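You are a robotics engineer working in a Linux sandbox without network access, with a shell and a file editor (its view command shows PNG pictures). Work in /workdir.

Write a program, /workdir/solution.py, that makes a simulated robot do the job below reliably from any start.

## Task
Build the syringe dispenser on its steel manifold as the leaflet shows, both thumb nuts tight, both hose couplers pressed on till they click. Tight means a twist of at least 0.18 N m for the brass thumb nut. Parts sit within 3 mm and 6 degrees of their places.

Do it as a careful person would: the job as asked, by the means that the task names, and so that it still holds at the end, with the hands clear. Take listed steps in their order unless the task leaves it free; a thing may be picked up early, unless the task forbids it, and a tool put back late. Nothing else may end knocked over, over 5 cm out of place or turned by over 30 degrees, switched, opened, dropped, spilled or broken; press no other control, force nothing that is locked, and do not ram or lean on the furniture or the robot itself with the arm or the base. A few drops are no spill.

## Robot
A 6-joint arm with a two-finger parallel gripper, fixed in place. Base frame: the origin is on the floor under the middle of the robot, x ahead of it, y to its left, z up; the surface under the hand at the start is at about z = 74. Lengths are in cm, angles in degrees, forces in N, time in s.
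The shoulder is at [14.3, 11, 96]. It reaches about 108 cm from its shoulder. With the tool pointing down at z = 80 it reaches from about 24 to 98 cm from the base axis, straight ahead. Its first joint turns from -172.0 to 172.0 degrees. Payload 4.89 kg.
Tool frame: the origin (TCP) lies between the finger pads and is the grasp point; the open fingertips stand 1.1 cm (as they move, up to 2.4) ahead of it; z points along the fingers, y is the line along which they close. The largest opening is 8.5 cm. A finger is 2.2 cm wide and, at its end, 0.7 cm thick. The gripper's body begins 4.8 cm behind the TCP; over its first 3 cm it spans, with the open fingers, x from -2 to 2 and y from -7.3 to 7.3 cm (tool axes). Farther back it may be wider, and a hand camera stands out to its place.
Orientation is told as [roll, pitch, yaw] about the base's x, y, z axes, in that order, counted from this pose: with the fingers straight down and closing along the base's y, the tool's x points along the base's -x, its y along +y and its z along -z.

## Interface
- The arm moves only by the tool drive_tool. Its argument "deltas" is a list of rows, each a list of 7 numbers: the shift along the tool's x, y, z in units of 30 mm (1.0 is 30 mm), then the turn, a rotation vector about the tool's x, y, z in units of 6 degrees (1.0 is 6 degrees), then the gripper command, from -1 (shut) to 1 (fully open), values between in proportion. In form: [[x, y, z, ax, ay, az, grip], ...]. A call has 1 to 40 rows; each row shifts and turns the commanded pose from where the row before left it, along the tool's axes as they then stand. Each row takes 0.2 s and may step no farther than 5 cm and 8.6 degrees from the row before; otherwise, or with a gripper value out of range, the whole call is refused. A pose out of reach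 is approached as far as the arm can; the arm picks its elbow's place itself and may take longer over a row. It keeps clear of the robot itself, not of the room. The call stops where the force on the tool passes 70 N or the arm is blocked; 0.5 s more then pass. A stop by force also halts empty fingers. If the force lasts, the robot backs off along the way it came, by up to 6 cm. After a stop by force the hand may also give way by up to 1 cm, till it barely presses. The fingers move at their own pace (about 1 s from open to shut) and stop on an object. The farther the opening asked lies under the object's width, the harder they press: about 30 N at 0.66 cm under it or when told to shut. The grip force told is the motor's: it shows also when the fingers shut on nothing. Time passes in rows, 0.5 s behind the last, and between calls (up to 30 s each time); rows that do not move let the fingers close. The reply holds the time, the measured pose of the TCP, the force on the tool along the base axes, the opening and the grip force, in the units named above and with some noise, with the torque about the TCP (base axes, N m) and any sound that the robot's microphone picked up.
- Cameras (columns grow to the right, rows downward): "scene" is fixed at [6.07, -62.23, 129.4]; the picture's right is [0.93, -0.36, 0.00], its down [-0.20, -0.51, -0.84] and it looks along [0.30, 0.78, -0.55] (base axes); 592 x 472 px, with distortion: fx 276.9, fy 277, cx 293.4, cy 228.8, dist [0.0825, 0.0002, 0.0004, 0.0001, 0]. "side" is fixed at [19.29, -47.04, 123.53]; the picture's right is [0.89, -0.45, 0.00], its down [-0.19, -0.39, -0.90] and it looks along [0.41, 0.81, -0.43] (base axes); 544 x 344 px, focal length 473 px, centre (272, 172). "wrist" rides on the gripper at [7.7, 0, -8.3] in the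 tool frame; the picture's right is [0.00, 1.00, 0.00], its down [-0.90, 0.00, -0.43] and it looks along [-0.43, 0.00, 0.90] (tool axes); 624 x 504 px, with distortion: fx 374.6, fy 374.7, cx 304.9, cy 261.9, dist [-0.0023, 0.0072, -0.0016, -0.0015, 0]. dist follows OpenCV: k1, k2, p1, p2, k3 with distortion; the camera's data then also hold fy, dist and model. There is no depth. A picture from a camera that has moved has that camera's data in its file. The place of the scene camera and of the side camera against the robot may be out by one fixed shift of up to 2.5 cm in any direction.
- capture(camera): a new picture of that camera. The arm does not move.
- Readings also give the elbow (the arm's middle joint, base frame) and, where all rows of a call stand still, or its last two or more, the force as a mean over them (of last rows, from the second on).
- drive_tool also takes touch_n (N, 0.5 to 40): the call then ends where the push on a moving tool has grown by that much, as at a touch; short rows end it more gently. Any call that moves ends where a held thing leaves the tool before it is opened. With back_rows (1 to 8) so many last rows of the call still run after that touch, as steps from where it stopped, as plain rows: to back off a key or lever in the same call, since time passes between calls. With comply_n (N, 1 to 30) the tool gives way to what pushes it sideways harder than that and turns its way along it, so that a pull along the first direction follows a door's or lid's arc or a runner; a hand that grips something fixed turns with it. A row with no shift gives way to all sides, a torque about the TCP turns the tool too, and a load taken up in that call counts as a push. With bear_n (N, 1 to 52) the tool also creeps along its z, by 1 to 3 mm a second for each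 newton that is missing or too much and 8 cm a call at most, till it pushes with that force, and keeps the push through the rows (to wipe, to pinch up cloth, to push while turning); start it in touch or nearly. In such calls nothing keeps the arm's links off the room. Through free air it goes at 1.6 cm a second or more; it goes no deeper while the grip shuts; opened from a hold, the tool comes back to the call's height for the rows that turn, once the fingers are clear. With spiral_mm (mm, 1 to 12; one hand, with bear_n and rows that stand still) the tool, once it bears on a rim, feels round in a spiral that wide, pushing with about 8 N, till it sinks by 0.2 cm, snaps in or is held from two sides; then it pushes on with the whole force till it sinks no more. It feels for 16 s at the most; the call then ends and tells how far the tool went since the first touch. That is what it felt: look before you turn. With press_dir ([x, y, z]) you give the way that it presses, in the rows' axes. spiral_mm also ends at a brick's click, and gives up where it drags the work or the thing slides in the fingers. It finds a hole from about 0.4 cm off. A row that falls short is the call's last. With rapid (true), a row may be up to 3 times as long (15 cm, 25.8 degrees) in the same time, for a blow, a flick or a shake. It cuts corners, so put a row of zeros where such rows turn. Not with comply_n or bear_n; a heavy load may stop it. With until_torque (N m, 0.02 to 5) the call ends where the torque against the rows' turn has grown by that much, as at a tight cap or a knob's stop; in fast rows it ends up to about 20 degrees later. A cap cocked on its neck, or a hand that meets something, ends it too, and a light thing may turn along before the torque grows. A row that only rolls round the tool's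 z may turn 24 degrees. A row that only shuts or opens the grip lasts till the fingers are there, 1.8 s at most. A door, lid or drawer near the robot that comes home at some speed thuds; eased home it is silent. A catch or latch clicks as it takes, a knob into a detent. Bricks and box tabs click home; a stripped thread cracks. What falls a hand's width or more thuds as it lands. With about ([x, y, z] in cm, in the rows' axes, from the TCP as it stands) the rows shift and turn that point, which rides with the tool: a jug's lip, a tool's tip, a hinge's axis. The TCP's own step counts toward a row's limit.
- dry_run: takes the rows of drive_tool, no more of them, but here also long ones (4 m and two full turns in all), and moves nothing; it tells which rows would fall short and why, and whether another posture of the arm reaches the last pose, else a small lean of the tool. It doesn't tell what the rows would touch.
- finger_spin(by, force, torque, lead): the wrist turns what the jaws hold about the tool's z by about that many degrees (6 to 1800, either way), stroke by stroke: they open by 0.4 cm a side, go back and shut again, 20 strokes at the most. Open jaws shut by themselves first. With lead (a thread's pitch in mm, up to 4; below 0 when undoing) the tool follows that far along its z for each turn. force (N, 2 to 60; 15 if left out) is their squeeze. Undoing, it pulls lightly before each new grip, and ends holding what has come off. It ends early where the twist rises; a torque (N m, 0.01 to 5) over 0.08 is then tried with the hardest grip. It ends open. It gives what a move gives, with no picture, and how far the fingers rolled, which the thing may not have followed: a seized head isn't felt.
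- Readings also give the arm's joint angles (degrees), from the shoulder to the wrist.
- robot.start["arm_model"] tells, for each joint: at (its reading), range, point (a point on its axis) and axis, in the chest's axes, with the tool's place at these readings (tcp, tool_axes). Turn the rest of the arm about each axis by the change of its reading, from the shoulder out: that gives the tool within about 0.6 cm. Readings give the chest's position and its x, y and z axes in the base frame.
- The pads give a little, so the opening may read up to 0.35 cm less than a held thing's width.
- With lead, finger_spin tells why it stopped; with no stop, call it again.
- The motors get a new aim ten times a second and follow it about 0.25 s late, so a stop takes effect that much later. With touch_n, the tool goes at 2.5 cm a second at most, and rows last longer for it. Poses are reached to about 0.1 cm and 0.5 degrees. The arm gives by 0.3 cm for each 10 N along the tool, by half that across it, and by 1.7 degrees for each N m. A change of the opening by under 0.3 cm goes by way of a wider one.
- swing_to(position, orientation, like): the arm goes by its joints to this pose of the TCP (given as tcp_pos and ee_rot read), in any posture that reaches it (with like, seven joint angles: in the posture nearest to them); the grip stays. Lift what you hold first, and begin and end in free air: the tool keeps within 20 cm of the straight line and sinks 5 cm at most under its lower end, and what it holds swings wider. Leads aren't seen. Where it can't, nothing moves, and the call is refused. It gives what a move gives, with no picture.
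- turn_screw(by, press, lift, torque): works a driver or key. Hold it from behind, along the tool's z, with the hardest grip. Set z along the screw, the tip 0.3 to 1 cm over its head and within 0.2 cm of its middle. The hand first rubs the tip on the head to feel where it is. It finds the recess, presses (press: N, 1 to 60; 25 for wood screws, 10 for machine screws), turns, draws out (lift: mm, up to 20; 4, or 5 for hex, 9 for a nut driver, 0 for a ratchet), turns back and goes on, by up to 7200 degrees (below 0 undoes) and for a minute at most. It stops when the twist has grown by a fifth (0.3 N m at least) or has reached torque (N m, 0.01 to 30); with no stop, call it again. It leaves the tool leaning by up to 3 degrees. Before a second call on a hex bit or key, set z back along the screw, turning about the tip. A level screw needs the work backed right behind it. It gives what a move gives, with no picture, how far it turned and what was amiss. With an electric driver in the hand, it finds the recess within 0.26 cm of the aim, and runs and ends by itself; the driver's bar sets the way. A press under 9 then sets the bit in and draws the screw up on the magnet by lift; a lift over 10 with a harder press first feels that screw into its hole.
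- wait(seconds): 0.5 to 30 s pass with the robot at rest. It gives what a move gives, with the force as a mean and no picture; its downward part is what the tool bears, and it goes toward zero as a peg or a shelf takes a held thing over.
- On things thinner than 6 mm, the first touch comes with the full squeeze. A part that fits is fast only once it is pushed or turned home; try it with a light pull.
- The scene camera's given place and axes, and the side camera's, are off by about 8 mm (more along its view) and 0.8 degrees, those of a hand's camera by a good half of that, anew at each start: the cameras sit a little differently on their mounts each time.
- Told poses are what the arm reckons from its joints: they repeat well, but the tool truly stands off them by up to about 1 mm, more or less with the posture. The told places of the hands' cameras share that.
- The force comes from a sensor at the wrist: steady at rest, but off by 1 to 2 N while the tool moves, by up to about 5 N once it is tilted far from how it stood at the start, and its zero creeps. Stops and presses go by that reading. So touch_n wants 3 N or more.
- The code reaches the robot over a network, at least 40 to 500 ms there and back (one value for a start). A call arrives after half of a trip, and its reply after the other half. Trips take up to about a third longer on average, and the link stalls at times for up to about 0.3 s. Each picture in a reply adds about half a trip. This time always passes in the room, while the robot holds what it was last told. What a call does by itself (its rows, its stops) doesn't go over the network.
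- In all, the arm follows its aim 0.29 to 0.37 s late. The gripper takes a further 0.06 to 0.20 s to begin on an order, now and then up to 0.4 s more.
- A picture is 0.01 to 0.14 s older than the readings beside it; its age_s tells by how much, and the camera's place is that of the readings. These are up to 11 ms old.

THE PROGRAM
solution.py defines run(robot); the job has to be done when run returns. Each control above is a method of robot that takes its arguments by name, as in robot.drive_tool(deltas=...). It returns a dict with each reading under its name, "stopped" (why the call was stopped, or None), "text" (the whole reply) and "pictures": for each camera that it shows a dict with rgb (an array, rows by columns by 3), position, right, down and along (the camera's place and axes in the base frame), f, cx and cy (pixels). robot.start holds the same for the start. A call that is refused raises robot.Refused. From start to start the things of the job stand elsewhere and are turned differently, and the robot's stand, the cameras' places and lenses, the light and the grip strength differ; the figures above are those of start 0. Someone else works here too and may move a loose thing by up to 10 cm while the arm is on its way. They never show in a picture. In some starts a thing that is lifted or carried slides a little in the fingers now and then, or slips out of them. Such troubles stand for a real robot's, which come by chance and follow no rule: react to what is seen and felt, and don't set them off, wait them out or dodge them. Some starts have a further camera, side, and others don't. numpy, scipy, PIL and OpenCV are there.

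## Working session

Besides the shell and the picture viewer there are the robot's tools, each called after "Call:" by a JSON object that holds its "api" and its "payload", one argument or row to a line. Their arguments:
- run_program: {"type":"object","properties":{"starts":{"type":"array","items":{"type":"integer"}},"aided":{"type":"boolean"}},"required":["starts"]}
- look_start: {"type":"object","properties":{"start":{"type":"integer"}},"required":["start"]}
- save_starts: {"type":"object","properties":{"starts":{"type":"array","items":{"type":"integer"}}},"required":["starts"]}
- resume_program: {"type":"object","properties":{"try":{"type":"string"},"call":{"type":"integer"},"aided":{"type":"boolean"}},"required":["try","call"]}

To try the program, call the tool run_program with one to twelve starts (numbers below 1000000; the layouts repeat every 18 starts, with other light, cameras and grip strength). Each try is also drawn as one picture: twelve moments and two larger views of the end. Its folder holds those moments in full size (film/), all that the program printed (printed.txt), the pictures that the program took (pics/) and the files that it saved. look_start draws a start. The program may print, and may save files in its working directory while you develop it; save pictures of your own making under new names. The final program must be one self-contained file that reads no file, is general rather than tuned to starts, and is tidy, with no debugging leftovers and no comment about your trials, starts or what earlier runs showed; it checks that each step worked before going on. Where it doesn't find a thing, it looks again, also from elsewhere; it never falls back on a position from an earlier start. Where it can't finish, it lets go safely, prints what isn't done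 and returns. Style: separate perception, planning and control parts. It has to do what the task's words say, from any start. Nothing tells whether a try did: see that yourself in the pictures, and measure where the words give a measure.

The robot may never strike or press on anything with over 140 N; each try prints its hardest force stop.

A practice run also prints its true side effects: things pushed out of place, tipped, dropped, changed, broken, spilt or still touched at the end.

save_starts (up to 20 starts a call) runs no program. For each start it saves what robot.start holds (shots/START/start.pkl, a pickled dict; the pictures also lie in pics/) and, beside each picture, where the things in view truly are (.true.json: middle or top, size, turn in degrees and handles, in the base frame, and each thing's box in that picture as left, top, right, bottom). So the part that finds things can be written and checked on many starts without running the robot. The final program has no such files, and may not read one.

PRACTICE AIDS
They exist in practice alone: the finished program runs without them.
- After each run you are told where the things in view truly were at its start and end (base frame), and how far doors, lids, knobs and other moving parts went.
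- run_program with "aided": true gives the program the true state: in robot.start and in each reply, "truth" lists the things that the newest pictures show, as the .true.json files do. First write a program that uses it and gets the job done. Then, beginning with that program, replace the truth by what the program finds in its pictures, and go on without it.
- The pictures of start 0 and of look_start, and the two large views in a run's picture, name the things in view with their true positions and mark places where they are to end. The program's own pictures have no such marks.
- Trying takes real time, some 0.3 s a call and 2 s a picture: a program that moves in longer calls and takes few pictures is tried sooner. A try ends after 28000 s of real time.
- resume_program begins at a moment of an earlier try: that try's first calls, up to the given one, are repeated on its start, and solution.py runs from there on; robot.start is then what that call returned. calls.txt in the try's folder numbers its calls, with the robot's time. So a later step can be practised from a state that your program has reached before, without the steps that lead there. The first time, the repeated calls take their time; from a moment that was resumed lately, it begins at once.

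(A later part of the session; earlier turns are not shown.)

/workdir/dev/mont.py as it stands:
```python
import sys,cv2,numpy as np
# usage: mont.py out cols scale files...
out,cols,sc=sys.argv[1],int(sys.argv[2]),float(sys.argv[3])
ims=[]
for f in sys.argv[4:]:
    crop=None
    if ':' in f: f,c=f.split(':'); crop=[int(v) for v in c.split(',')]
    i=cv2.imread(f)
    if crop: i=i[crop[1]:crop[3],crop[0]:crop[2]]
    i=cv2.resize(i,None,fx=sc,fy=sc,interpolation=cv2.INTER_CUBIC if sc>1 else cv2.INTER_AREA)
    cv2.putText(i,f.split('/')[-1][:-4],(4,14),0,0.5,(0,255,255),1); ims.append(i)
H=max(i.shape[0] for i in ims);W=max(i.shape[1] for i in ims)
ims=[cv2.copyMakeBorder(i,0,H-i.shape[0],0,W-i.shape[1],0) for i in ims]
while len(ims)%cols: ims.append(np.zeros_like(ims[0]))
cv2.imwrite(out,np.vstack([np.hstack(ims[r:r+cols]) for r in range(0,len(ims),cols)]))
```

Call:
{"api": "run_program", "payload": {
  "starts": [201,202,204,205,206,207,208,209,210,211,212,214],
  "aided": true
}}

```text
start 201: the program ran to its end; ended at 58 s after 34 calls; force stops 0; side effects: none; picture: runs/009_start201/film.png
truly, at the start (base frame, cm): dispenser manifold middle [57.6, 20.0, 79.6], turned -96.0 degrees; seal ring middle [46.2, 54.5, 74.5], turned 47.0 degrees; amber barrel middle [50.4, 43.1, 77.2], turned -44.0 degrees; plunger middle [72.1, 1.4, 77.8], turned -77.0 degrees; seal ring middle [43.9, 41.9, 74.5], turned -118.0 degrees; amber barrel middle [49.4, 31.5, 77.2], turned -54.0 degrees; plunger middle [73.1, -3.1, 77.8], turned -77.0 degrees; seal ring middle [60.4, 45.6, 74.5], turned -122.0 degrees; amber barrel middle [65.5, 58.8, 77.2], turned -46.0 degrees; plunger middle [74.2, -7.6, 77.8], turned -77.0 degrees; seal ring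 middle [54.5, 46.6, 74.5], turned 114.0 degrees; amber barrel middle [72.4, 31.9, 77.2], turned 13.0 degrees; plunger middle [75.2, -12.1, 77.8], turned -77.0 degrees; clamp plate middle [61.5, -5.6, 75.9], turned -82.0 degrees; drive bar middle [54.5, -6.6, 76.1], turned -82.0 degrees; spacer sleeve middle [66.2, 39.7, 78.5], turned -92.0 degrees
truly, at the end (base frame, cm): dispenser manifold middle [57.6, 20.0, 79.6], turned -96.0 degrees; seal ring middle [46.2, 54.5, 74.5], turned 47.0 degrees; amber barrel middle [50.4, 43.1, 77.2], turned -44.0 degrees; plunger middle [72.1, 1.4, 77.8], turned -77.0 degrees; seal ring middle [43.9, 41.9, 74.5], turned -118.0 degrees; amber barrel middle [49.4, 31.5, 77.2], turned -54.0 degrees; plunger middle [73.1, -3.1, 77.8], turned -77.0 degrees; seal ring middle [60.4, 45.6, 74.5], turned -122.0 degrees; amber barrel middle [65.5, 58.8, 77.2], turned -46.0 degrees; plunger middle [74.2, -7.6, 77.8], turned -77.0 degrees; seal ring middle [54.5, 46.6, 74.5], turned 114.0 degrees; amber barrel middle [72.4, 31.9, 77.2], turned 13.0 degrees; plunger middle [75.2, -12.1, 77.8], turned -77.0 degrees; clamp plate middle [61.5, -5.6, 75.9], turned -82.0 degrees; drive bar middle [54.5, -6.6, 76.1], turned -82.0 degrees; spacer sleeve middle [66.2, 39.7, 78.5], turned -92.0 degrees

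start 202: the program ran to its end; ended at 50 s after 34 calls; force stops 0; side effects: none; picture: runs/009_start202/film.png
truly, at the start (base frame, cm): dispenser manifold middle [69.3, 7.1, 79.6], turned -70.0 degrees; seal ring middle [49.7, 2.2, 74.5], turned -2.0 degrees; amber barrel middle [65.1, 44.3, 77.2], turned -86.0 degrees; plunger middle [78.3, -8.0, 77.8], turned -94.0 degrees; seal ring middle [49.6, 36.2, 74.5], turned 107.0 degrees; amber barrel middle [51.4, 35.6, 77.2], turned -82.0 degrees; plunger middle [78.0, -12.5, 77.8], turned -94.0 degrees; seal ring middle [59.9, 55.1, 74.5], turned 9.0 degrees; amber barrel middle [60.6, 29.7, 77.2], turned 124.0 degrees; plunger middle [77.7, -17.1, 77.8], turned -94.0 degrees; seal ring middle [80.4, 18.5, 74.5], turned -91.0 degrees; amber barrel middle [67.1, 51.0, 77.2], turned 31.0 degrees; plunger middle [77.4, -21.7, 77.8], turned -94.0 degrees; clamp plate middle [63.1, -15.8, 75.9], turned -57.0 degrees; drive bar middle [57.2, -19.7, 76.1], turned -57.0 degrees; spacer sleeve middle [69.0, 25.0, 78.5], turned -86.0 degrees
truly, at the end (base frame, cm): dispenser manifold middle [69.3, 7.1, 79.6], turned -70.0 degrees; seal ring middle [49.7, 2.2, 74.5], turned -2.0 degrees; amber barrel middle [65.1, 44.3, 77.2], turned -86.0 degrees; plunger middle [78.3, -8.0, 77.8], turned -94.0 degrees; seal ring middle [49.6, 36.2, 74.5], turned 107.0 degrees; amber barrel middle [51.4, 35.6, 77.2], turned -82.0 degrees; plunger middle [78.0, -12.5, 77.8], turned -94.0 degrees; seal ring middle [59.9, 55.1, 74.5], turned 9.0 degrees; amber barrel middle [60.6, 29.7, 77.2], turned 124.0 degrees; plunger middle [77.7, -17.1, 77.8], turned -94.0 degrees; seal ring middle [80.4, 18.5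, 74.5], turned -91.0 degrees; amber barrel middle [67.1, 51.0, 77.2], turned 31.0 degrees; plunger middle [77.4, -21.7, 77.8], turned -94.0 degrees; clamp plate middle [63.1, -15.8, 75.9], turned -57.0 degrees; drive bar middle [57.2, -19.7, 76.1], turned -57.0 degrees; spacer sleeve middle [69.0, 25.0, 78.5], turned -86.0 degrees

start 204: the program ran to its end; ended at 67 s after 34 calls; force stops 0; side effects: none; picture: runs/009_start204/film.png
truly, at the start (base frame, cm): dispenser manifold middle [68.6, 13.3, 79.6], turned -92.0 degrees; seal ring middle [58.1, 45.1, 74.5], turned -32.0 degrees; amber barrel middle [59.8, 15.9, 77.2], turned -105.0 degrees; plunger middle [79.5, -6.7, 77.8], turned -101.0 degrees; seal ring middle [68.4, 50.6, 74.5], turned 65.0 degrees; amber barrel middle [73.2, 53.4, 77.2], turned 54.0 degrees; plunger middle [78.6, -11.2, 77.8], turned -101.0 degrees; seal ring middle [61.4, 23.0, 74.5], turned -143.0 degrees; amber barrel middle [80.8, 35.0, 77.2], turned 129.0 degrees; plunger middle [77.7, -15.7, 77.8], turned -101.0 degrees; seal ring middle [50.7, 2.3, 74.5], turned 39.0 degrees; amber barrel middle [76.2, 29.5, 77.2], turned 38.0 degrees; plunger middle [76.9, -20.3, 77.8], turned -101.0 degrees; clamp plate middle [66.5, -15.7, 75.9], turned -104.0 degrees; drive bar middle [59.7, -14.0, 76.1], turned -104.0 degrees; spacer sleeve middle [69.5, 33.5, 78.5], turned -90.0 degrees
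truly, at the end (base frame, cm): dispenser manifold middle [68.6, 13.3, 79.6], turned -92.0 degrees; seal ring middle [58.1, 45.1, 74.5], turned -32.0 degrees; amber barrel middle [59.8, 15.9, 77.2], turned -105.0 degrees; plunger middle [79.5, -6.7, 77.8], turned -101.0 degrees; seal ring middle [68.4, 50.6, 74.5], turned 65.0 degrees; amber barrel middle [73.2, 53.4, 77.2], turned 54.0 degrees; plunger middle [78.6, -11.2, 77.8], turned -101.0 degrees; seal ring middle [61.4, 23.0, 74.5], turned -143.0 degrees; amber barrel middle [80.8, 35.0, 77.2], turned 129.0 degrees; plunger middle [77.7, -15.7, 77.8], turned -101.0 degrees; seal ring middle [50.7, 2.3, 74.5], turned 39.0 degrees; amber barrel middle [76.2, 29.5, 77.2], turned 38.0 degrees; plunger middle [76.9, -20.3, 77.8], turned -101.0 degrees; clamp plate middle [66.5, -15.7, 75.9], turned -104.0 degrees; drive bar middle [59.7, -14.0, 76.1], turned -104.0 degrees; spacer sleeve middle [69.5, 33.5, 78.5], turned -90.0 degrees

start 205: the program ran to its end; ended at 53 s after 34 calls; force stops 0; side effects: none; picture: runs/009_start205/film.png
truly, at the start (base frame, cm): dispenser manifold middle [72.8, 26.5, 79.6], turned -118.0 degrees; seal ring middle [58.6, 20.6, 74.5], turned 25.0 degrees; amber barrel middle [60.5, 26.2, 77.2], turned -178.0 degrees; plunger middle [82.8, 2.1, 77.8], turned -95.0 degrees; seal ring middle [65.1, 69.0, 74.5], turned 55.0 degrees; amber barrel middle [78.7, 54.5, 78.3], turned -133.0 degrees; plunger middle [82.4, -2.5, 77.8], turned -95.0 degrees; seal ring middle [54.9, 54.5, 74.5], turned -78.0 degrees; amber barrel middle [81.5, 62.6, 77.2], turned 61.0 degrees; plunger middle [82.0, -7.0, 77.8], turned -95.0 degrees; seal ring middle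 [56.2, 14.4, 74.5], turned -125.0 degrees; amber barrel middle [68.5, 61.7, 77.2], turned 76.0 degrees; plunger middle [81.5, -11.6, 77.8], turned -95.0 degrees; clamp plate middle [61.7, 0.2, 75.9], turned -98.0 degrees; drive bar middle [54.7, 1.1, 76.1], turned -98.0 degrees; spacer sleeve middle [79.6, 42.2, 78.5], turned -89.0 degrees
truly, at the end (base frame, cm): dispenser manifold middle [72.8, 26.5, 79.6], turned -118.0 degrees; seal ring middle [58.6, 20.6, 74.5], turned 25.0 degrees; amber barrel middle [60.5, 26.2, 77.2], turned -178.0 degrees; plunger middle [82.8, 2.1, 77.8], turned -95.0 degrees; seal ring middle [65.1, 69.0, 74.5], turned 55.0 degrees; amber barrel middle [78.7, 54.5, 78.3], turned -133.0 degrees; plunger middle [82.4, -2.5, 77.8], turned -95.0 degrees; seal ring middle [54.9, 54.5, 74.5], turned -78.0 degrees; amber barrel middle [81.5, 62.6, 77.2], turned 61.0 degrees; plunger middle [82.0, -7.0, 77.8], turned -95.0 degrees; seal ring middle [56.2, 14.4, 74.5], turned -125.0 degrees; amber barrel middle [68.5, 61.7, 77.2], turned 76.0 degrees; plunger middle [81.5, -11.6, 77.8], turned -95.0 degrees; clamp plate middle [61.7, 0.2, 75.9], turned -98.0 degrees; drive bar middle [54.7, 1.1, 76.1], turned -98.0 degrees; spacer sleeve middle [79.6, 42.2, 78.5], turned -89.0 degrees

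start 206: the program ran to its end; ended at 58 s after 34 calls; force stops 0; side effects: none; picture: runs/009_start206/film.png
truly, at the start (base frame, cm): dispenser manifold middle [73.2, 21.4, 79.6], turned 1.0 degrees; seal ring middle [62.3, 68.6, 74.5], turned -71.0 degrees; amber barrel middle [63.5, 59.4, 77.2], turned -142.0 degrees; plunger middle [78.0, 6.0, 77.8], turned -76.0 degrees; seal ring middle [79.9, 66.6, 74.5], turned -176.0 degrees; amber barrel middle [57.4, 50.1, 77.2], turned 175.0 degrees; plunger middle [79.1, 1.5, 77.8], turned -76.0 degrees; seal ring middle [62.7, 51.5, 74.5], turned 70.0 degrees; amber barrel middle [60.7, 36.4, 77.2], turned 40.0 degrees; plunger middle [80.1, -3.0, 77.8], turned -76.0 degrees; seal ring middle [76.9, 40.9, 74.5], turned -23.0 degrees; amber barrel middle [70.3, 50.0, 77.2], turned -60.0 degrees; plunger middle [81.2, -7.5, 77.8], turned -76.0 degrees; clamp plate middle [67.5, -3.3, 75.9], turned -114.0 degrees; drive bar middle [61.1, -0.4, 76.1], turned -114.0 degrees; spacer sleeve middle [75.9, 49.1, 78.5], turned -89.0 degrees
truly, at the end (base frame, cm): dispenser manifold middle [73.2, 21.4, 79.6], turned 1.0 degrees; seal ring middle [62.3, 68.6, 74.5], turned -71.0 degrees; amber barrel middle [63.5, 59.4, 77.2], turned -142.0 degrees; plunger middle [78.0, 6.0, 77.8], turned -76.0 degrees; seal ring middle [79.9, 66.6, 74.5], turned -176.0 degrees; amber barrel middle [57.4, 50.1, 77.2], turned 175.0 degrees; plunger middle [79.1, 1.5, 77.8], turned -76.0 degrees; seal ring middle [62.7, 51.5, 74.5], turned 70.0 degrees; amber barrel middle [60.7, 36.4, 77.2], turned 40.0 degrees; plunger middle [80.1, -3.0, 77.8], turned -76.0 degrees; seal ring middle [76.9, 40.9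, 74.5], turned -23.0 degrees; amber barrel middle [70.3, 50.0, 77.2], turned -60.0 degrees; plunger middle [81.2, -7.5, 77.8], turned -76.0 degrees; clamp plate middle [67.5, -3.3, 75.9], turned -114.0 degrees; drive bar middle [61.1, -0.4, 76.1], turned -114.0 degrees; spacer sleeve middle [75.9, 49.1, 78.5], turned -89.0 degrees

start 207: the program ran to its end; ended at 47 s after 34 calls; force stops 0; side effects: none; picture: runs/009_start207/film.png
truly, at the start (base frame, cm): dispenser manifold middle [76.5, 12.6, 79.6], turned -153.0 degrees; seal ring middle [67.3, 50.1, 74.5], turned 47.0 degrees; amber barrel middle [68.2, 25.2, 77.2], turned -153.0 degrees; plunger middle [84.5, 0.6, 77.8], turned -88.0 degrees; seal ring middle [91.1, 53.1, 74.5], turned 101.0 degrees; amber barrel middle [87.6, 23.5, 78.1], turned 112.0 degrees; plunger middle [84.7, -4.0, 77.8], turned -88.0 degrees; seal ring middle [59.0, 12.0, 74.5], turned -5.0 degrees; amber barrel middle [85.0, 51.1, 77.2], turned 38.0 degrees; plunger middle [84.8, -8.6, 77.8], turned -88.0 degrees; seal ring middle [87.4, 23.4, 74.5], turned -163.0 degrees; amber barrel middle [75.3, 52.0, 74.9], turned 5.0 degrees; plunger middle [85.0, -13.2, 77.8], turned -88.0 degrees; clamp plate middle [68.9, -9.7, 75.9], turned -65.0 degrees; drive bar middle [62.5, -12.6, 76.1], turned -65.0 degrees; spacer sleeve middle [74.3, 34.0, 78.5], turned -89.0 degrees
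truly, at the end (base frame, cm): dispenser manifold middle [76.5, 12.6, 79.6], turned -153.0 degrees; seal ring middle [67.3, 50.1, 74.5], turned 47.0 degrees; amber barrel middle [68.2, 25.2, 77.2], turned -153.0 degrees; plunger middle [84.5, 0.6, 77.8], turned -88.0 degrees; seal ring middle [91.1, 53.1, 74.5], turned 101.0 degrees; amber barrel middle [87.6, 23.5, 78.1], turned 112.0 degrees; plunger middle [84.7, -4.0, 77.8], turned -88.0 degrees; seal ring middle [59.0, 12.0, 74.5], turned -5.0 degrees; amber barrel middle [85.0, 51.1, 77.2], turned 38.0 degrees; plunger middle [84.8, -8.6, 77.8], turned -88.0 degrees; seal ring middle [87.4, 23.4, 74.5], turned -163.0 degrees; amber barrel middle [75.3, 52.0, 74.9], turned 5.0 degrees; plunger middle [85.0, -13.2, 77.8], turned -88.0 degrees; clamp plate middle [68.9, -9.7, 75.9], turned -65.0 degrees; drive bar middle [62.5, -12.6, 76.1], turned -65.0 degrees; spacer sleeve middle [74.3, 34.0, 78.5], turned -89.0 degrees

start 208: the program ran to its end; ended at 53 s after 34 calls; force stops 0; side effects: none; picture: runs/009_start208/film.png
truly, at the start (base frame, cm): dispenser manifold middle [72.0, 22.4, 79.6], turned -80.0 degrees; seal ring middle [74.4, 38.0, 74.5], turned -4.0 degrees; amber barrel middle [60.5, 44.6, 77.2], turned -68.0 degrees; plunger middle [86.4, 0.9, 77.8], turned -91.0 degrees; seal ring middle [65.2, 43.8, 74.5], turned -65.0 degrees; amber barrel middle [89.3, 36.9, 77.2], turned 48.0 degrees; plunger middle [86.3, -3.7, 77.8], turned -91.0 degrees; seal ring middle [78.9, 37.7, 74.5], turned -41.0 degrees; amber barrel middle [66.9, 56.3, 77.2], turned -2.0 degrees; plunger middle [86.2, -8.3, 77.8], turned -91.0 degrees; seal ring middle [66.2, 37.0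, 74.5], turned 29.0 degrees; amber barrel middle [86.0, 59.3, 77.2], turned 18.0 degrees; plunger middle [86.1, -12.9, 77.8], turned -91.0 degrees; clamp plate middle [77.2, -5.9, 75.9], turned -74.0 degrees; drive bar middle [70.5, -7.8, 76.1], turned -74.0 degrees; spacer sleeve middle [79.5, 43.5, 78.5], turned -90.0 degrees
truly, at the end (base frame, cm): dispenser manifold middle [72.0, 22.4, 79.6], turned -80.0 degrees; seal ring middle [74.4, 38.0, 74.5], turned -4.0 degrees; amber barrel middle [60.5, 44.6, 77.2], turned -68.0 degrees; plunger middle [86.4, 0.9, 77.8], turned -91.0 degrees; seal ring middle [65.2, 43.8, 74.5], turned -65.0 degrees; amber barrel middle [89.3, 36.9, 77.2], turned 48.0 degrees; plunger middle [86.3, -3.7, 77.8], turned -91.0 degrees; seal ring middle [78.9, 37.7, 74.5], turned -41.0 degrees; amber barrel middle [66.9, 56.3, 77.2], turned -2.0 degrees; plunger middle [86.2, -8.3, 77.8], turned -91.0 degrees; seal ring middle [66.2, 37.0, 74.5], turned 29.0 degrees; amber barrel middle [86.0, 59.3, 77.2], turned 18.0 degrees; plunger middle [86.1, -12.9, 77.8], turned -91.0 degrees; clamp plate middle [77.2, -5.9, 75.9], turned -74.0 degrees; drive bar middle [70.5, -7.8, 76.1], turned -74.0 degrees; spacer sleeve middle [79.5, 43.5, 78.5], turned -90.0 degrees

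start 209: the program ran to its end; ended at 46 s after 34 calls; force stops 0; side effects: none; picture: runs/009_start209/film.png
truly, at the start (base frame, cm): dispenser manifold middle [60.5, 7.6, 79.6], turned -75.0 degrees; seal ring middle [53.4, 48.2, 74.5], turned -5.0 degrees; amber barrel middle [41.8, 38.2, 77.2], turned 164.0 degrees; plunger middle [65.9, -14.6, 77.8], turned -82.0 degrees; seal ring middle [71.8, 32.9, 74.5], turned 165.0 degrees; amber barrel middle [50.7, 33.2, 77.2], turned 30.0 degrees; plunger middle [66.6, -19.1, 77.8], turned -82.0 degrees; seal ring middle [47.2, 54.6, 74.5], turned -52.0 degrees; amber barrel middle [63.9, 21.9, 77.2], turned -173.0 degrees; plunger middle [67.2, -23.7, 77.8], turned -82.0 degrees; seal ring middle [54.1, 52.9, 74.5], turned 127.0 degrees; amber barrel middle [70.4, 20.0, 77.2], turned -63.0 degrees; plunger middle [67.9, -28.2, 77.8], turned -82.0 degrees; clamp plate middle [47.3, -20.4, 75.9], turned -111.0 degrees; drive bar middle [40.7, -17.9, 76.1], turned -111.0 degrees; spacer sleeve middle [59.5, 28.5, 78.5], turned -90.0 degrees
truly, at the end (base frame, cm): dispenser manifold middle [60.5, 7.6, 79.6], turned -75.0 degrees; seal ring middle [53.4, 48.2, 74.5], turned -5.0 degrees; amber barrel middle [41.8, 38.2, 77.2], turned 164.0 degrees; plunger middle [65.9, -14.6, 77.8], turned -82.0 degrees; seal ring middle [71.8, 32.9, 74.5], turned 165.0 degrees; amber barrel middle [50.7, 33.2, 77.2], turned 30.0 degrees; plunger middle [66.6, -19.1, 77.8], turned -82.0 degrees; seal ring middle [47.2, 54.6, 74.5], turned -52.0 degrees; amber barrel middle [63.9, 21.9, 77.2], turned -173.0 degrees; plunger middle [67.2, -23.7, 77.8], turned -82.0 degrees; seal ring middle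 [54.1, 52.9, 74.5], turned 127.0 degrees; amber barrel middle [70.4, 20.0, 77.2], turned -63.0 degrees; plunger middle [67.9, -28.2, 77.8], turned -82.0 degrees; clamp plate middle [47.3, -20.4, 75.9], turned -111.0 degrees; drive bar middle [40.7, -17.9, 76.1], turned -111.0 degrees; spacer sleeve middle [59.5, 28.5, 78.5], turned -90.0 degrees

start 210: the program ran to its end; ended at 51 s after 34 calls; force stops 0; side effects: none; picture: runs/009_start210/film.png
truly, at the start (base frame, cm): dispenser manifold middle [72.8, 17.5, 79.6], turned -102.0 degrees; seal ring middle [49.5, 37.6, 74.5], turned 46.0 degrees; amber barrel middle [54.8, 56.8, 77.2], turned 86.0 degrees; plunger middle [76.5, -3.6, 77.8], turned -82.0 degrees; seal ring middle [64.8, 34.9, 74.5], turned 79.0 degrees; amber barrel middle [60.0, 35.0, 78.1], turned 145.0 degrees; plunger middle [77.1, -8.2, 77.8], turned -82.0 degrees; seal ring middle [60.4, 34.7, 74.5], turned 129.0 degrees; amber barrel middle [81.8, 47.0, 77.2], turned -125.0 degrees; plunger middle [77.7, -12.8, 77.8], turned -82.0 degrees; seal ring middle [59.4, 6.9, 74.5], turned 88.0 degrees; amber barrel middle [53.7, 26.8, 77.2], turned -132.0 degrees; plunger middle [78.3, -17.3, 77.8], turned -82.0 degrees; clamp plate middle [66.4, -10.8, 75.9], turned -87.0 degrees; drive bar middle [59.4, -11.2, 76.1], turned -87.0 degrees; spacer sleeve middle [66.5, 41.8, 78.5], turned -73.0 degrees
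truly, at the end (base frame, cm): dispenser manifold middle [72.8, 17.5, 79.6], turned -102.0 degrees; seal ring middle [49.5, 37.6, 74.5], turned 46.0 degrees; amber barrel middle [54.8, 56.8, 77.2], turned 86.0 degrees; plunger middle [76.5, -3.6, 77.8], turned -82.0 degrees; seal ring middle [64.8, 34.9, 74.5], turned 79.0 degrees; amber barrel middle [60.0, 35.0, 78.1], turned 145.0 degrees; plunger middle [77.1, -8.2, 77.8], turned -82.0 degrees; seal ring middle [60.4, 34.7, 74.5], turned 129.0 degrees; amber barrel middle [81.8, 47.0, 77.2], turned -125.0 degrees; plunger middle [77.7, -12.8, 77.8], turned -82.0 degrees; seal ring middle [59.4, 6.9, 74.5], turned 88.0 degrees; amber barrel middle [53.7, 26.8, 77.2], turned -132.0 degrees; plunger middle [78.3, -17.3, 77.8], turned -82.0 degrees; clamp plate middle [66.4, -10.8, 75.9], turned -87.0 degrees; drive bar middle [59.4, -11.2, 76.1], turned -87.0 degrees; spacer sleeve middle [66.5, 41.8, 78.5], turned -73.0 degrees

start 211: the program ran to its end; ended at 57 s after 34 calls; force stops 0; side effects: none; picture: runs/009_start211/film.png
truly, at the start (base frame, cm): dispenser manifold middle [66.3, 27.0, 79.6], turned 73.0 degrees; seal ring middle [50.3, 61.3, 74.5], turned -82.0 degrees; amber barrel middle [70.3, 65.3, 77.2], turned -24.0 degrees; plunger middle [69.6, 6.5, 77.8], turned -92.0 degrees; seal ring middle [47.6, 29.7, 74.5], turned -9.0 degrees; amber barrel middle [74.5, 55.9, 77.2], turned -24.0 degrees; plunger middle [69.4, 1.9, 77.8], turned -92.0 degrees; seal ring middle [49.2, 38.4, 74.5], turned 10.0 degrees; amber barrel middle [57.2, 70.0, 77.2], turned 106.0 degrees; plunger middle [69.3, -2.7, 77.8], turned -92.0 degrees; seal ring middle [56.8, 41.2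, 74.5], turned -75.0 degrees; amber barrel middle [74.5, 41.5, 77.2], turned -69.0 degrees; plunger middle [69.1, -7.3, 77.8], turned -92.0 degrees; clamp plate middle [58.8, -1.7, 75.9], turned -112.0 degrees; drive bar middle [52.3, 0.9, 76.1], turned -112.0 degrees; spacer sleeve middle [63.8, 48.1, 78.5], turned -96.0 degrees
truly, at the end (base frame, cm): dispenser manifold middle [66.3, 27.0, 79.6], turned 73.0 degrees; seal ring middle [50.3, 61.3, 74.5], turned -82.0 degrees; amber barrel middle [70.3, 65.3, 77.2], turned -24.0 degrees; plunger middle [69.6, 6.5, 77.8], turned -92.0 degrees; seal ring middle [47.6, 29.7, 74.5], turned -9.0 degrees; amber barrel middle [74.5, 55.9, 77.2], turned -24.0 degrees; plunger middle [69.4, 1.9, 77.8], turned -92.0 degrees; seal ring middle [49.2, 38.4, 74.5], turned 10.0 degrees; amber barrel middle [57.2, 70.0, 77.2], turned 106.0 degrees; plunger middle [69.3, -2.7, 77.8], turned -92.0 degrees; seal ring middle [56.8, 41.2, 74.5], turned -75.0 degrees; amber barrel middle [74.5, 41.5, 77.2], turned -69.0 degrees; plunger middle [69.1, -7.3, 77.8], turned -92.0 degrees; clamp plate middle [58.8, -1.7, 75.9], turned -112.0 degrees; drive bar middle [52.3, 0.9, 76.1], turned -112.0 degrees; spacer sleeve middle [63.8, 48.1, 78.5], turned -96.0 degrees

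start 212: the program ran to its end; ended at 47 s after 34 calls; force stops 0; side effects: none; picture: runs/009_start212/film.png
truly, at the start (base frame, cm): dispenser manifold middle [62.9, 11.0, 79.6], turned -107.0 degrees; seal ring middle [44.7, 42.6, 74.5], turned 44.0 degrees; amber barrel middle [68.2, 29.9, 74.9], turned 72.0 degrees; plunger middle [67.4, -5.3, 77.8], turned -103.0 degrees; seal ring middle [41.1, 54.4, 74.5], turned 139.0 degrees; amber barrel middle [74.7, 46.5, 77.2], turned -121.0 degrees; plunger middle [66.3, -9.8, 77.8], turned -103.0 degrees; seal ring middle [61.5, 51.9, 74.5], turned 44.0 degrees; amber barrel middle [46.8, 36.8, 77.2], turned -28.0 degrees; plunger middle [65.3, -14.2, 77.8], turned -103.0 degrees; seal ring middle [71.9, 30.5, 74.5], turned 31.0 degrees; amber barrel middle [71.3, 46.1, 74.9], turned -53.0 degrees; plunger middle [64.3, -18.7, 77.8], turned -103.0 degrees; clamp plate middle [55.5, -17.3, 75.9], turned -86.0 degrees; drive bar middle [48.5, -17.8, 76.1], turned -86.0 degrees; spacer sleeve middle [55.9, 33.8, 78.5], turned -109.0 degrees
truly, at the end (base frame, cm): dispenser manifold middle [62.9, 11.0, 79.6], turned -107.0 degrees; seal ring middle [44.7, 42.6, 74.5], turned 44.0 degrees; amber barrel middle [68.2, 29.9, 74.9], turned 72.0 degrees; plunger middle [67.4, -5.3, 77.8], turned -103.0 degrees; seal ring middle [41.1, 54.4, 74.5], turned 139.0 degrees; amber barrel middle [74.7, 46.5, 77.2], turned -121.0 degrees; plunger middle [66.3, -9.8, 77.8], turned -103.0 degrees; amber barrel middle [46.8, 36.8, 77.2], turned -28.0 degrees; plunger middle [65.3, -14.2, 77.8], turned -103.0 degrees; amber barrel middle [71.3, 46.1, 74.9], turned -53.0 degrees; plunger middle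 [64.3, -18.7, 77.8], turned -103.0 degrees; clamp plate middle [55.5, -17.3, 75.9], turned -86.0 degrees; drive bar middle [48.5, -17.8, 76.1], turned -86.0 degrees; spacer sleeve middle [55.9, 33.8, 78.5], turned -109.0 degrees; spacer sleeve middle [61.5, 31.8, 78.5], turned -109.0 degrees; brass thumb nut middle [38.7, 35.7, 74.7], turned -70.0 degrees

start 214: the program ran to its end; ended at 45 s after 34 calls; force stops 0; side effects: none; picture: runs/009_start214/film.png
truly, at the start (base frame, cm): dispenser manifold middle [53.7, 14.0, 79.6], turned -86.0 degrees; seal ring middle [53.9, 48.5, 74.5], turned 17.0 degrees; amber barrel middle [84.7, 45.7, 77.2], turned -86.0 degrees; plunger middle [79.8, 11.9, 77.8], turned -85.0 degrees; seal ring middle [76.4, 33.1, 74.5], turned 148.0 degrees; amber barrel middle [80.5, 48.9, 78.3], turned 113.0 degrees; plunger middle [80.2, 7.3, 77.8], turned -85.0 degrees; seal ring middle [54.7, 43.0, 74.5], turned 179.0 degrees; amber barrel middle [83.2, 64.1, 77.2], turned 158.0 degrees; plunger middle [80.6, 2.7, 77.8], turned -85.0 degrees; seal ring middle [69.8, 65.6, 74.5], turned 95.0 degrees; amber barrel middle [67.7, 20.7, 77.2], turned -121.0 degrees; plunger middle [81.0, -1.9, 77.8], turned -85.0 degrees; clamp plate middle [71.9, -2.4, 75.9], turned -88.0 degrees; drive bar middle [64.9, -2.6, 76.1], turned -88.0 degrees; spacer sleeve middle [74.5, 43.5, 78.5], turned -90.0 degrees
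truly, at the end (base frame, cm): dispenser manifold middle [53.7, 14.0, 79.6], turned -86.0 degrees; seal ring middle [53.9, 48.5, 74.5], turned 17.0 degrees; amber barrel middle [84.7, 45.7, 77.2], turned -86.0 degrees; plunger middle [79.8, 11.9, 77.8], turned -85.0 degrees; seal ring middle [76.4, 33.1, 74.5], turned 148.0 degrees; amber barrel middle [80.5, 48.9, 78.3], turned 113.0 degrees; plunger middle [80.2, 7.3, 77.8], turned -85.0 degrees; seal ring middle [54.7, 43.0, 74.5], turned 179.0 degrees; amber barrel middle [83.2, 64.1, 77.2], turned 158.0 degrees; plunger middle [80.6, 2.7, 77.8], turned -85.0 degrees; seal ring middle [69.8, 65.6, 74.5], turned 95.0 degrees; amber barrel middle [67.7, 20.7, 77.2], turned -121.0 degrees; plunger middle [81.0, -1.9, 77.8], turned -85.0 degrees; clamp plate middle [71.9, -2.4, 75.9], turned -88.0 degrees; drive bar middle [64.9, -2.6, 76.1], turned -88.0 degrees; spacer sleeve middle [74.5, 43.5, 78.5], turned -90.0 degrees
```

```bash
cd /workdir/runs; ls; cd 008_start5; python3 ../../dev/mont.py /tmp/v1.png 4 0.7 o0.png o1.png o2.png o3.png c0.png c1.png c2.png c3.png s0.png s1.png s2.png s3.png s4.png s5.png s6.png s7.png
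```

```text
002_start4
003_start4
004_start4
005_start4
007_start0
008_start0
008_start1
008_start2
008_start5
009_start201
009_start202
009_start204
009_start205
009_start206
009_start207
009_start208
009_start209
009_start210
009_start211
009_start212
009_start214
```

View /tmp/v1.png

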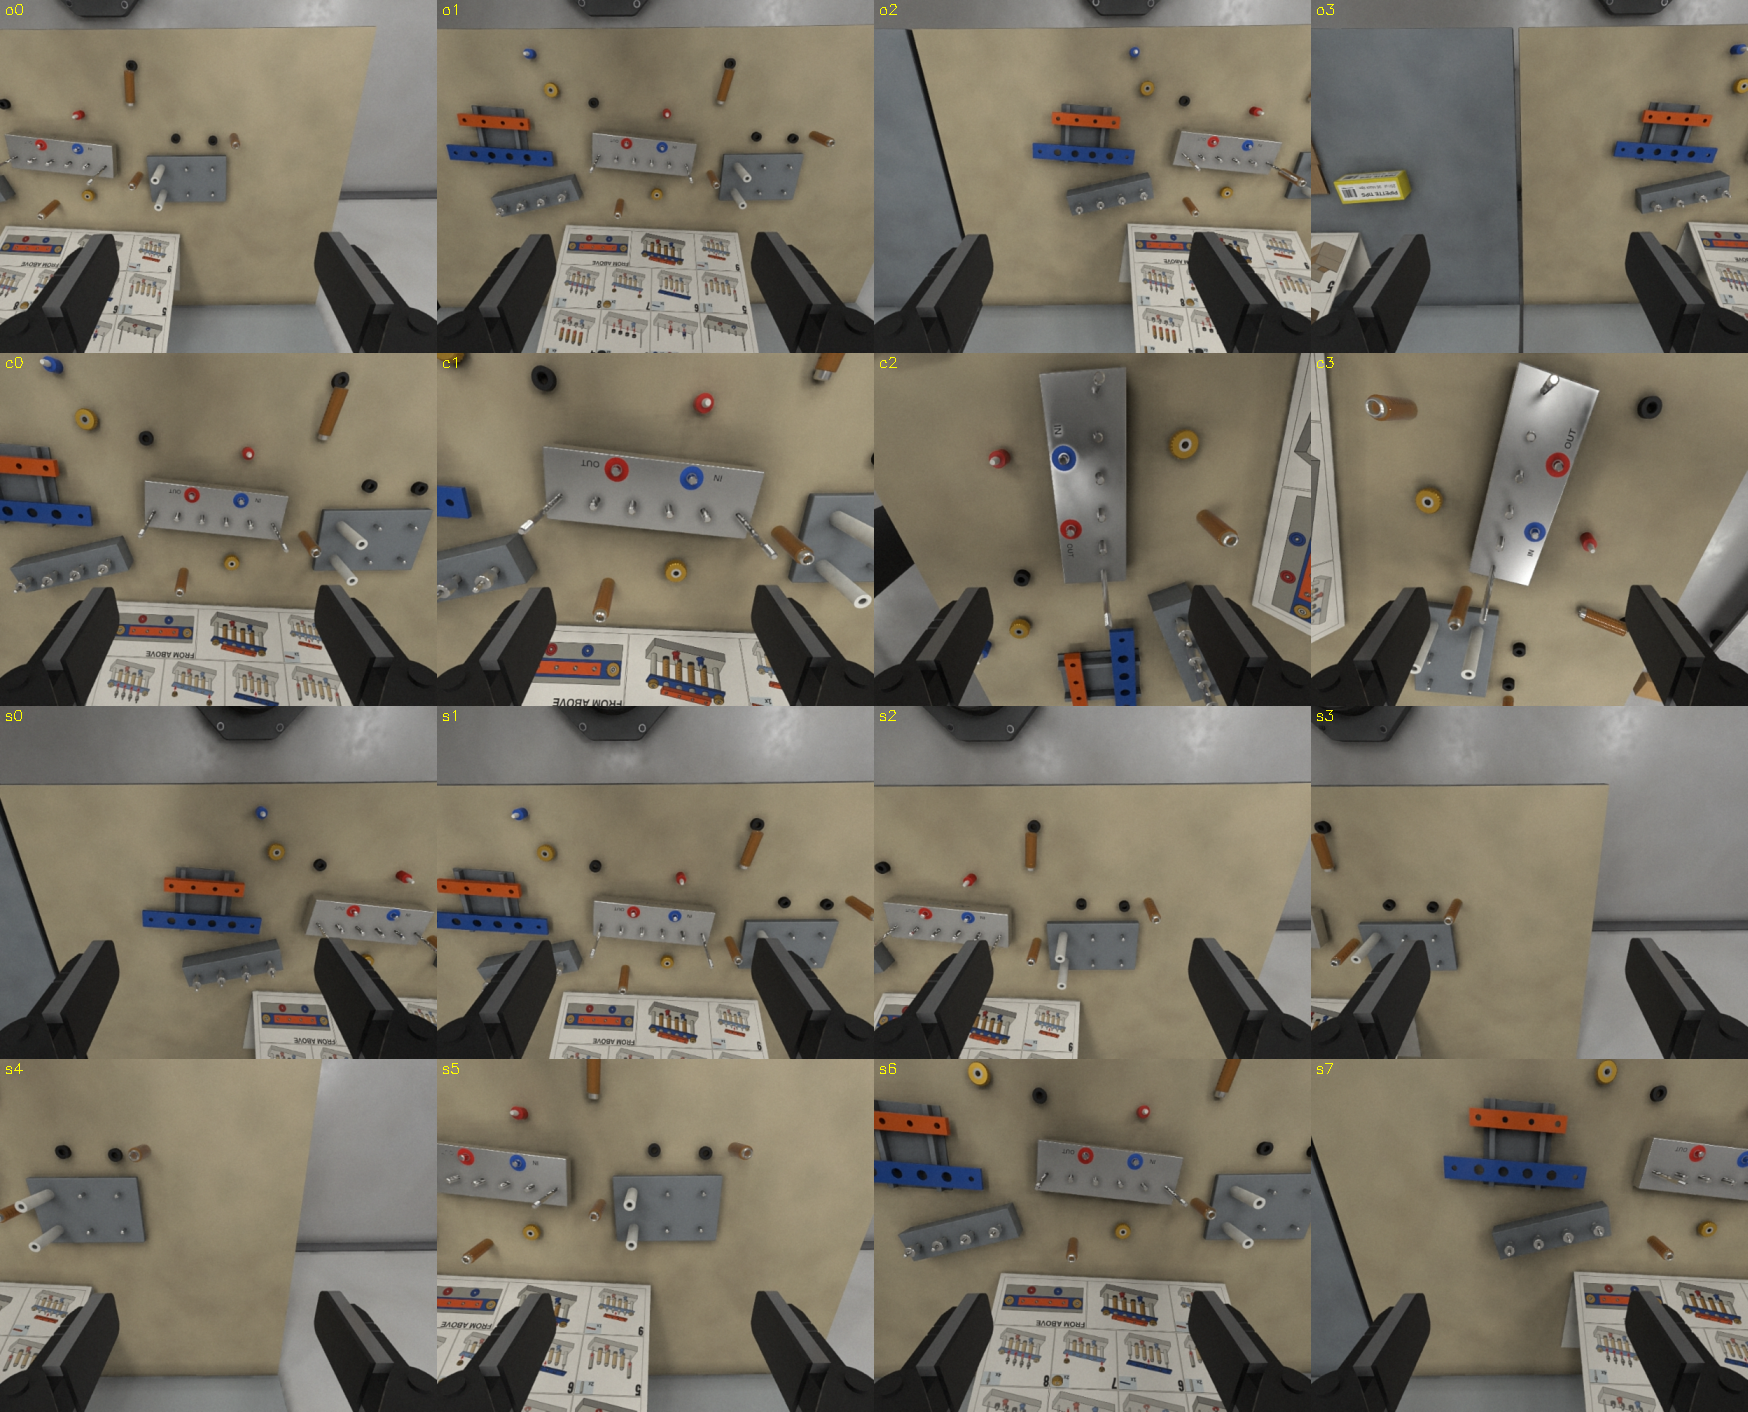

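```bash
cd /workdir
cd runs; python3 ../dev/mont.py /tmp/v1.png 4 0.7 $(for d in 008_* 009_*; do echo $d/c0.png; done)
```

```text
(no output)
```

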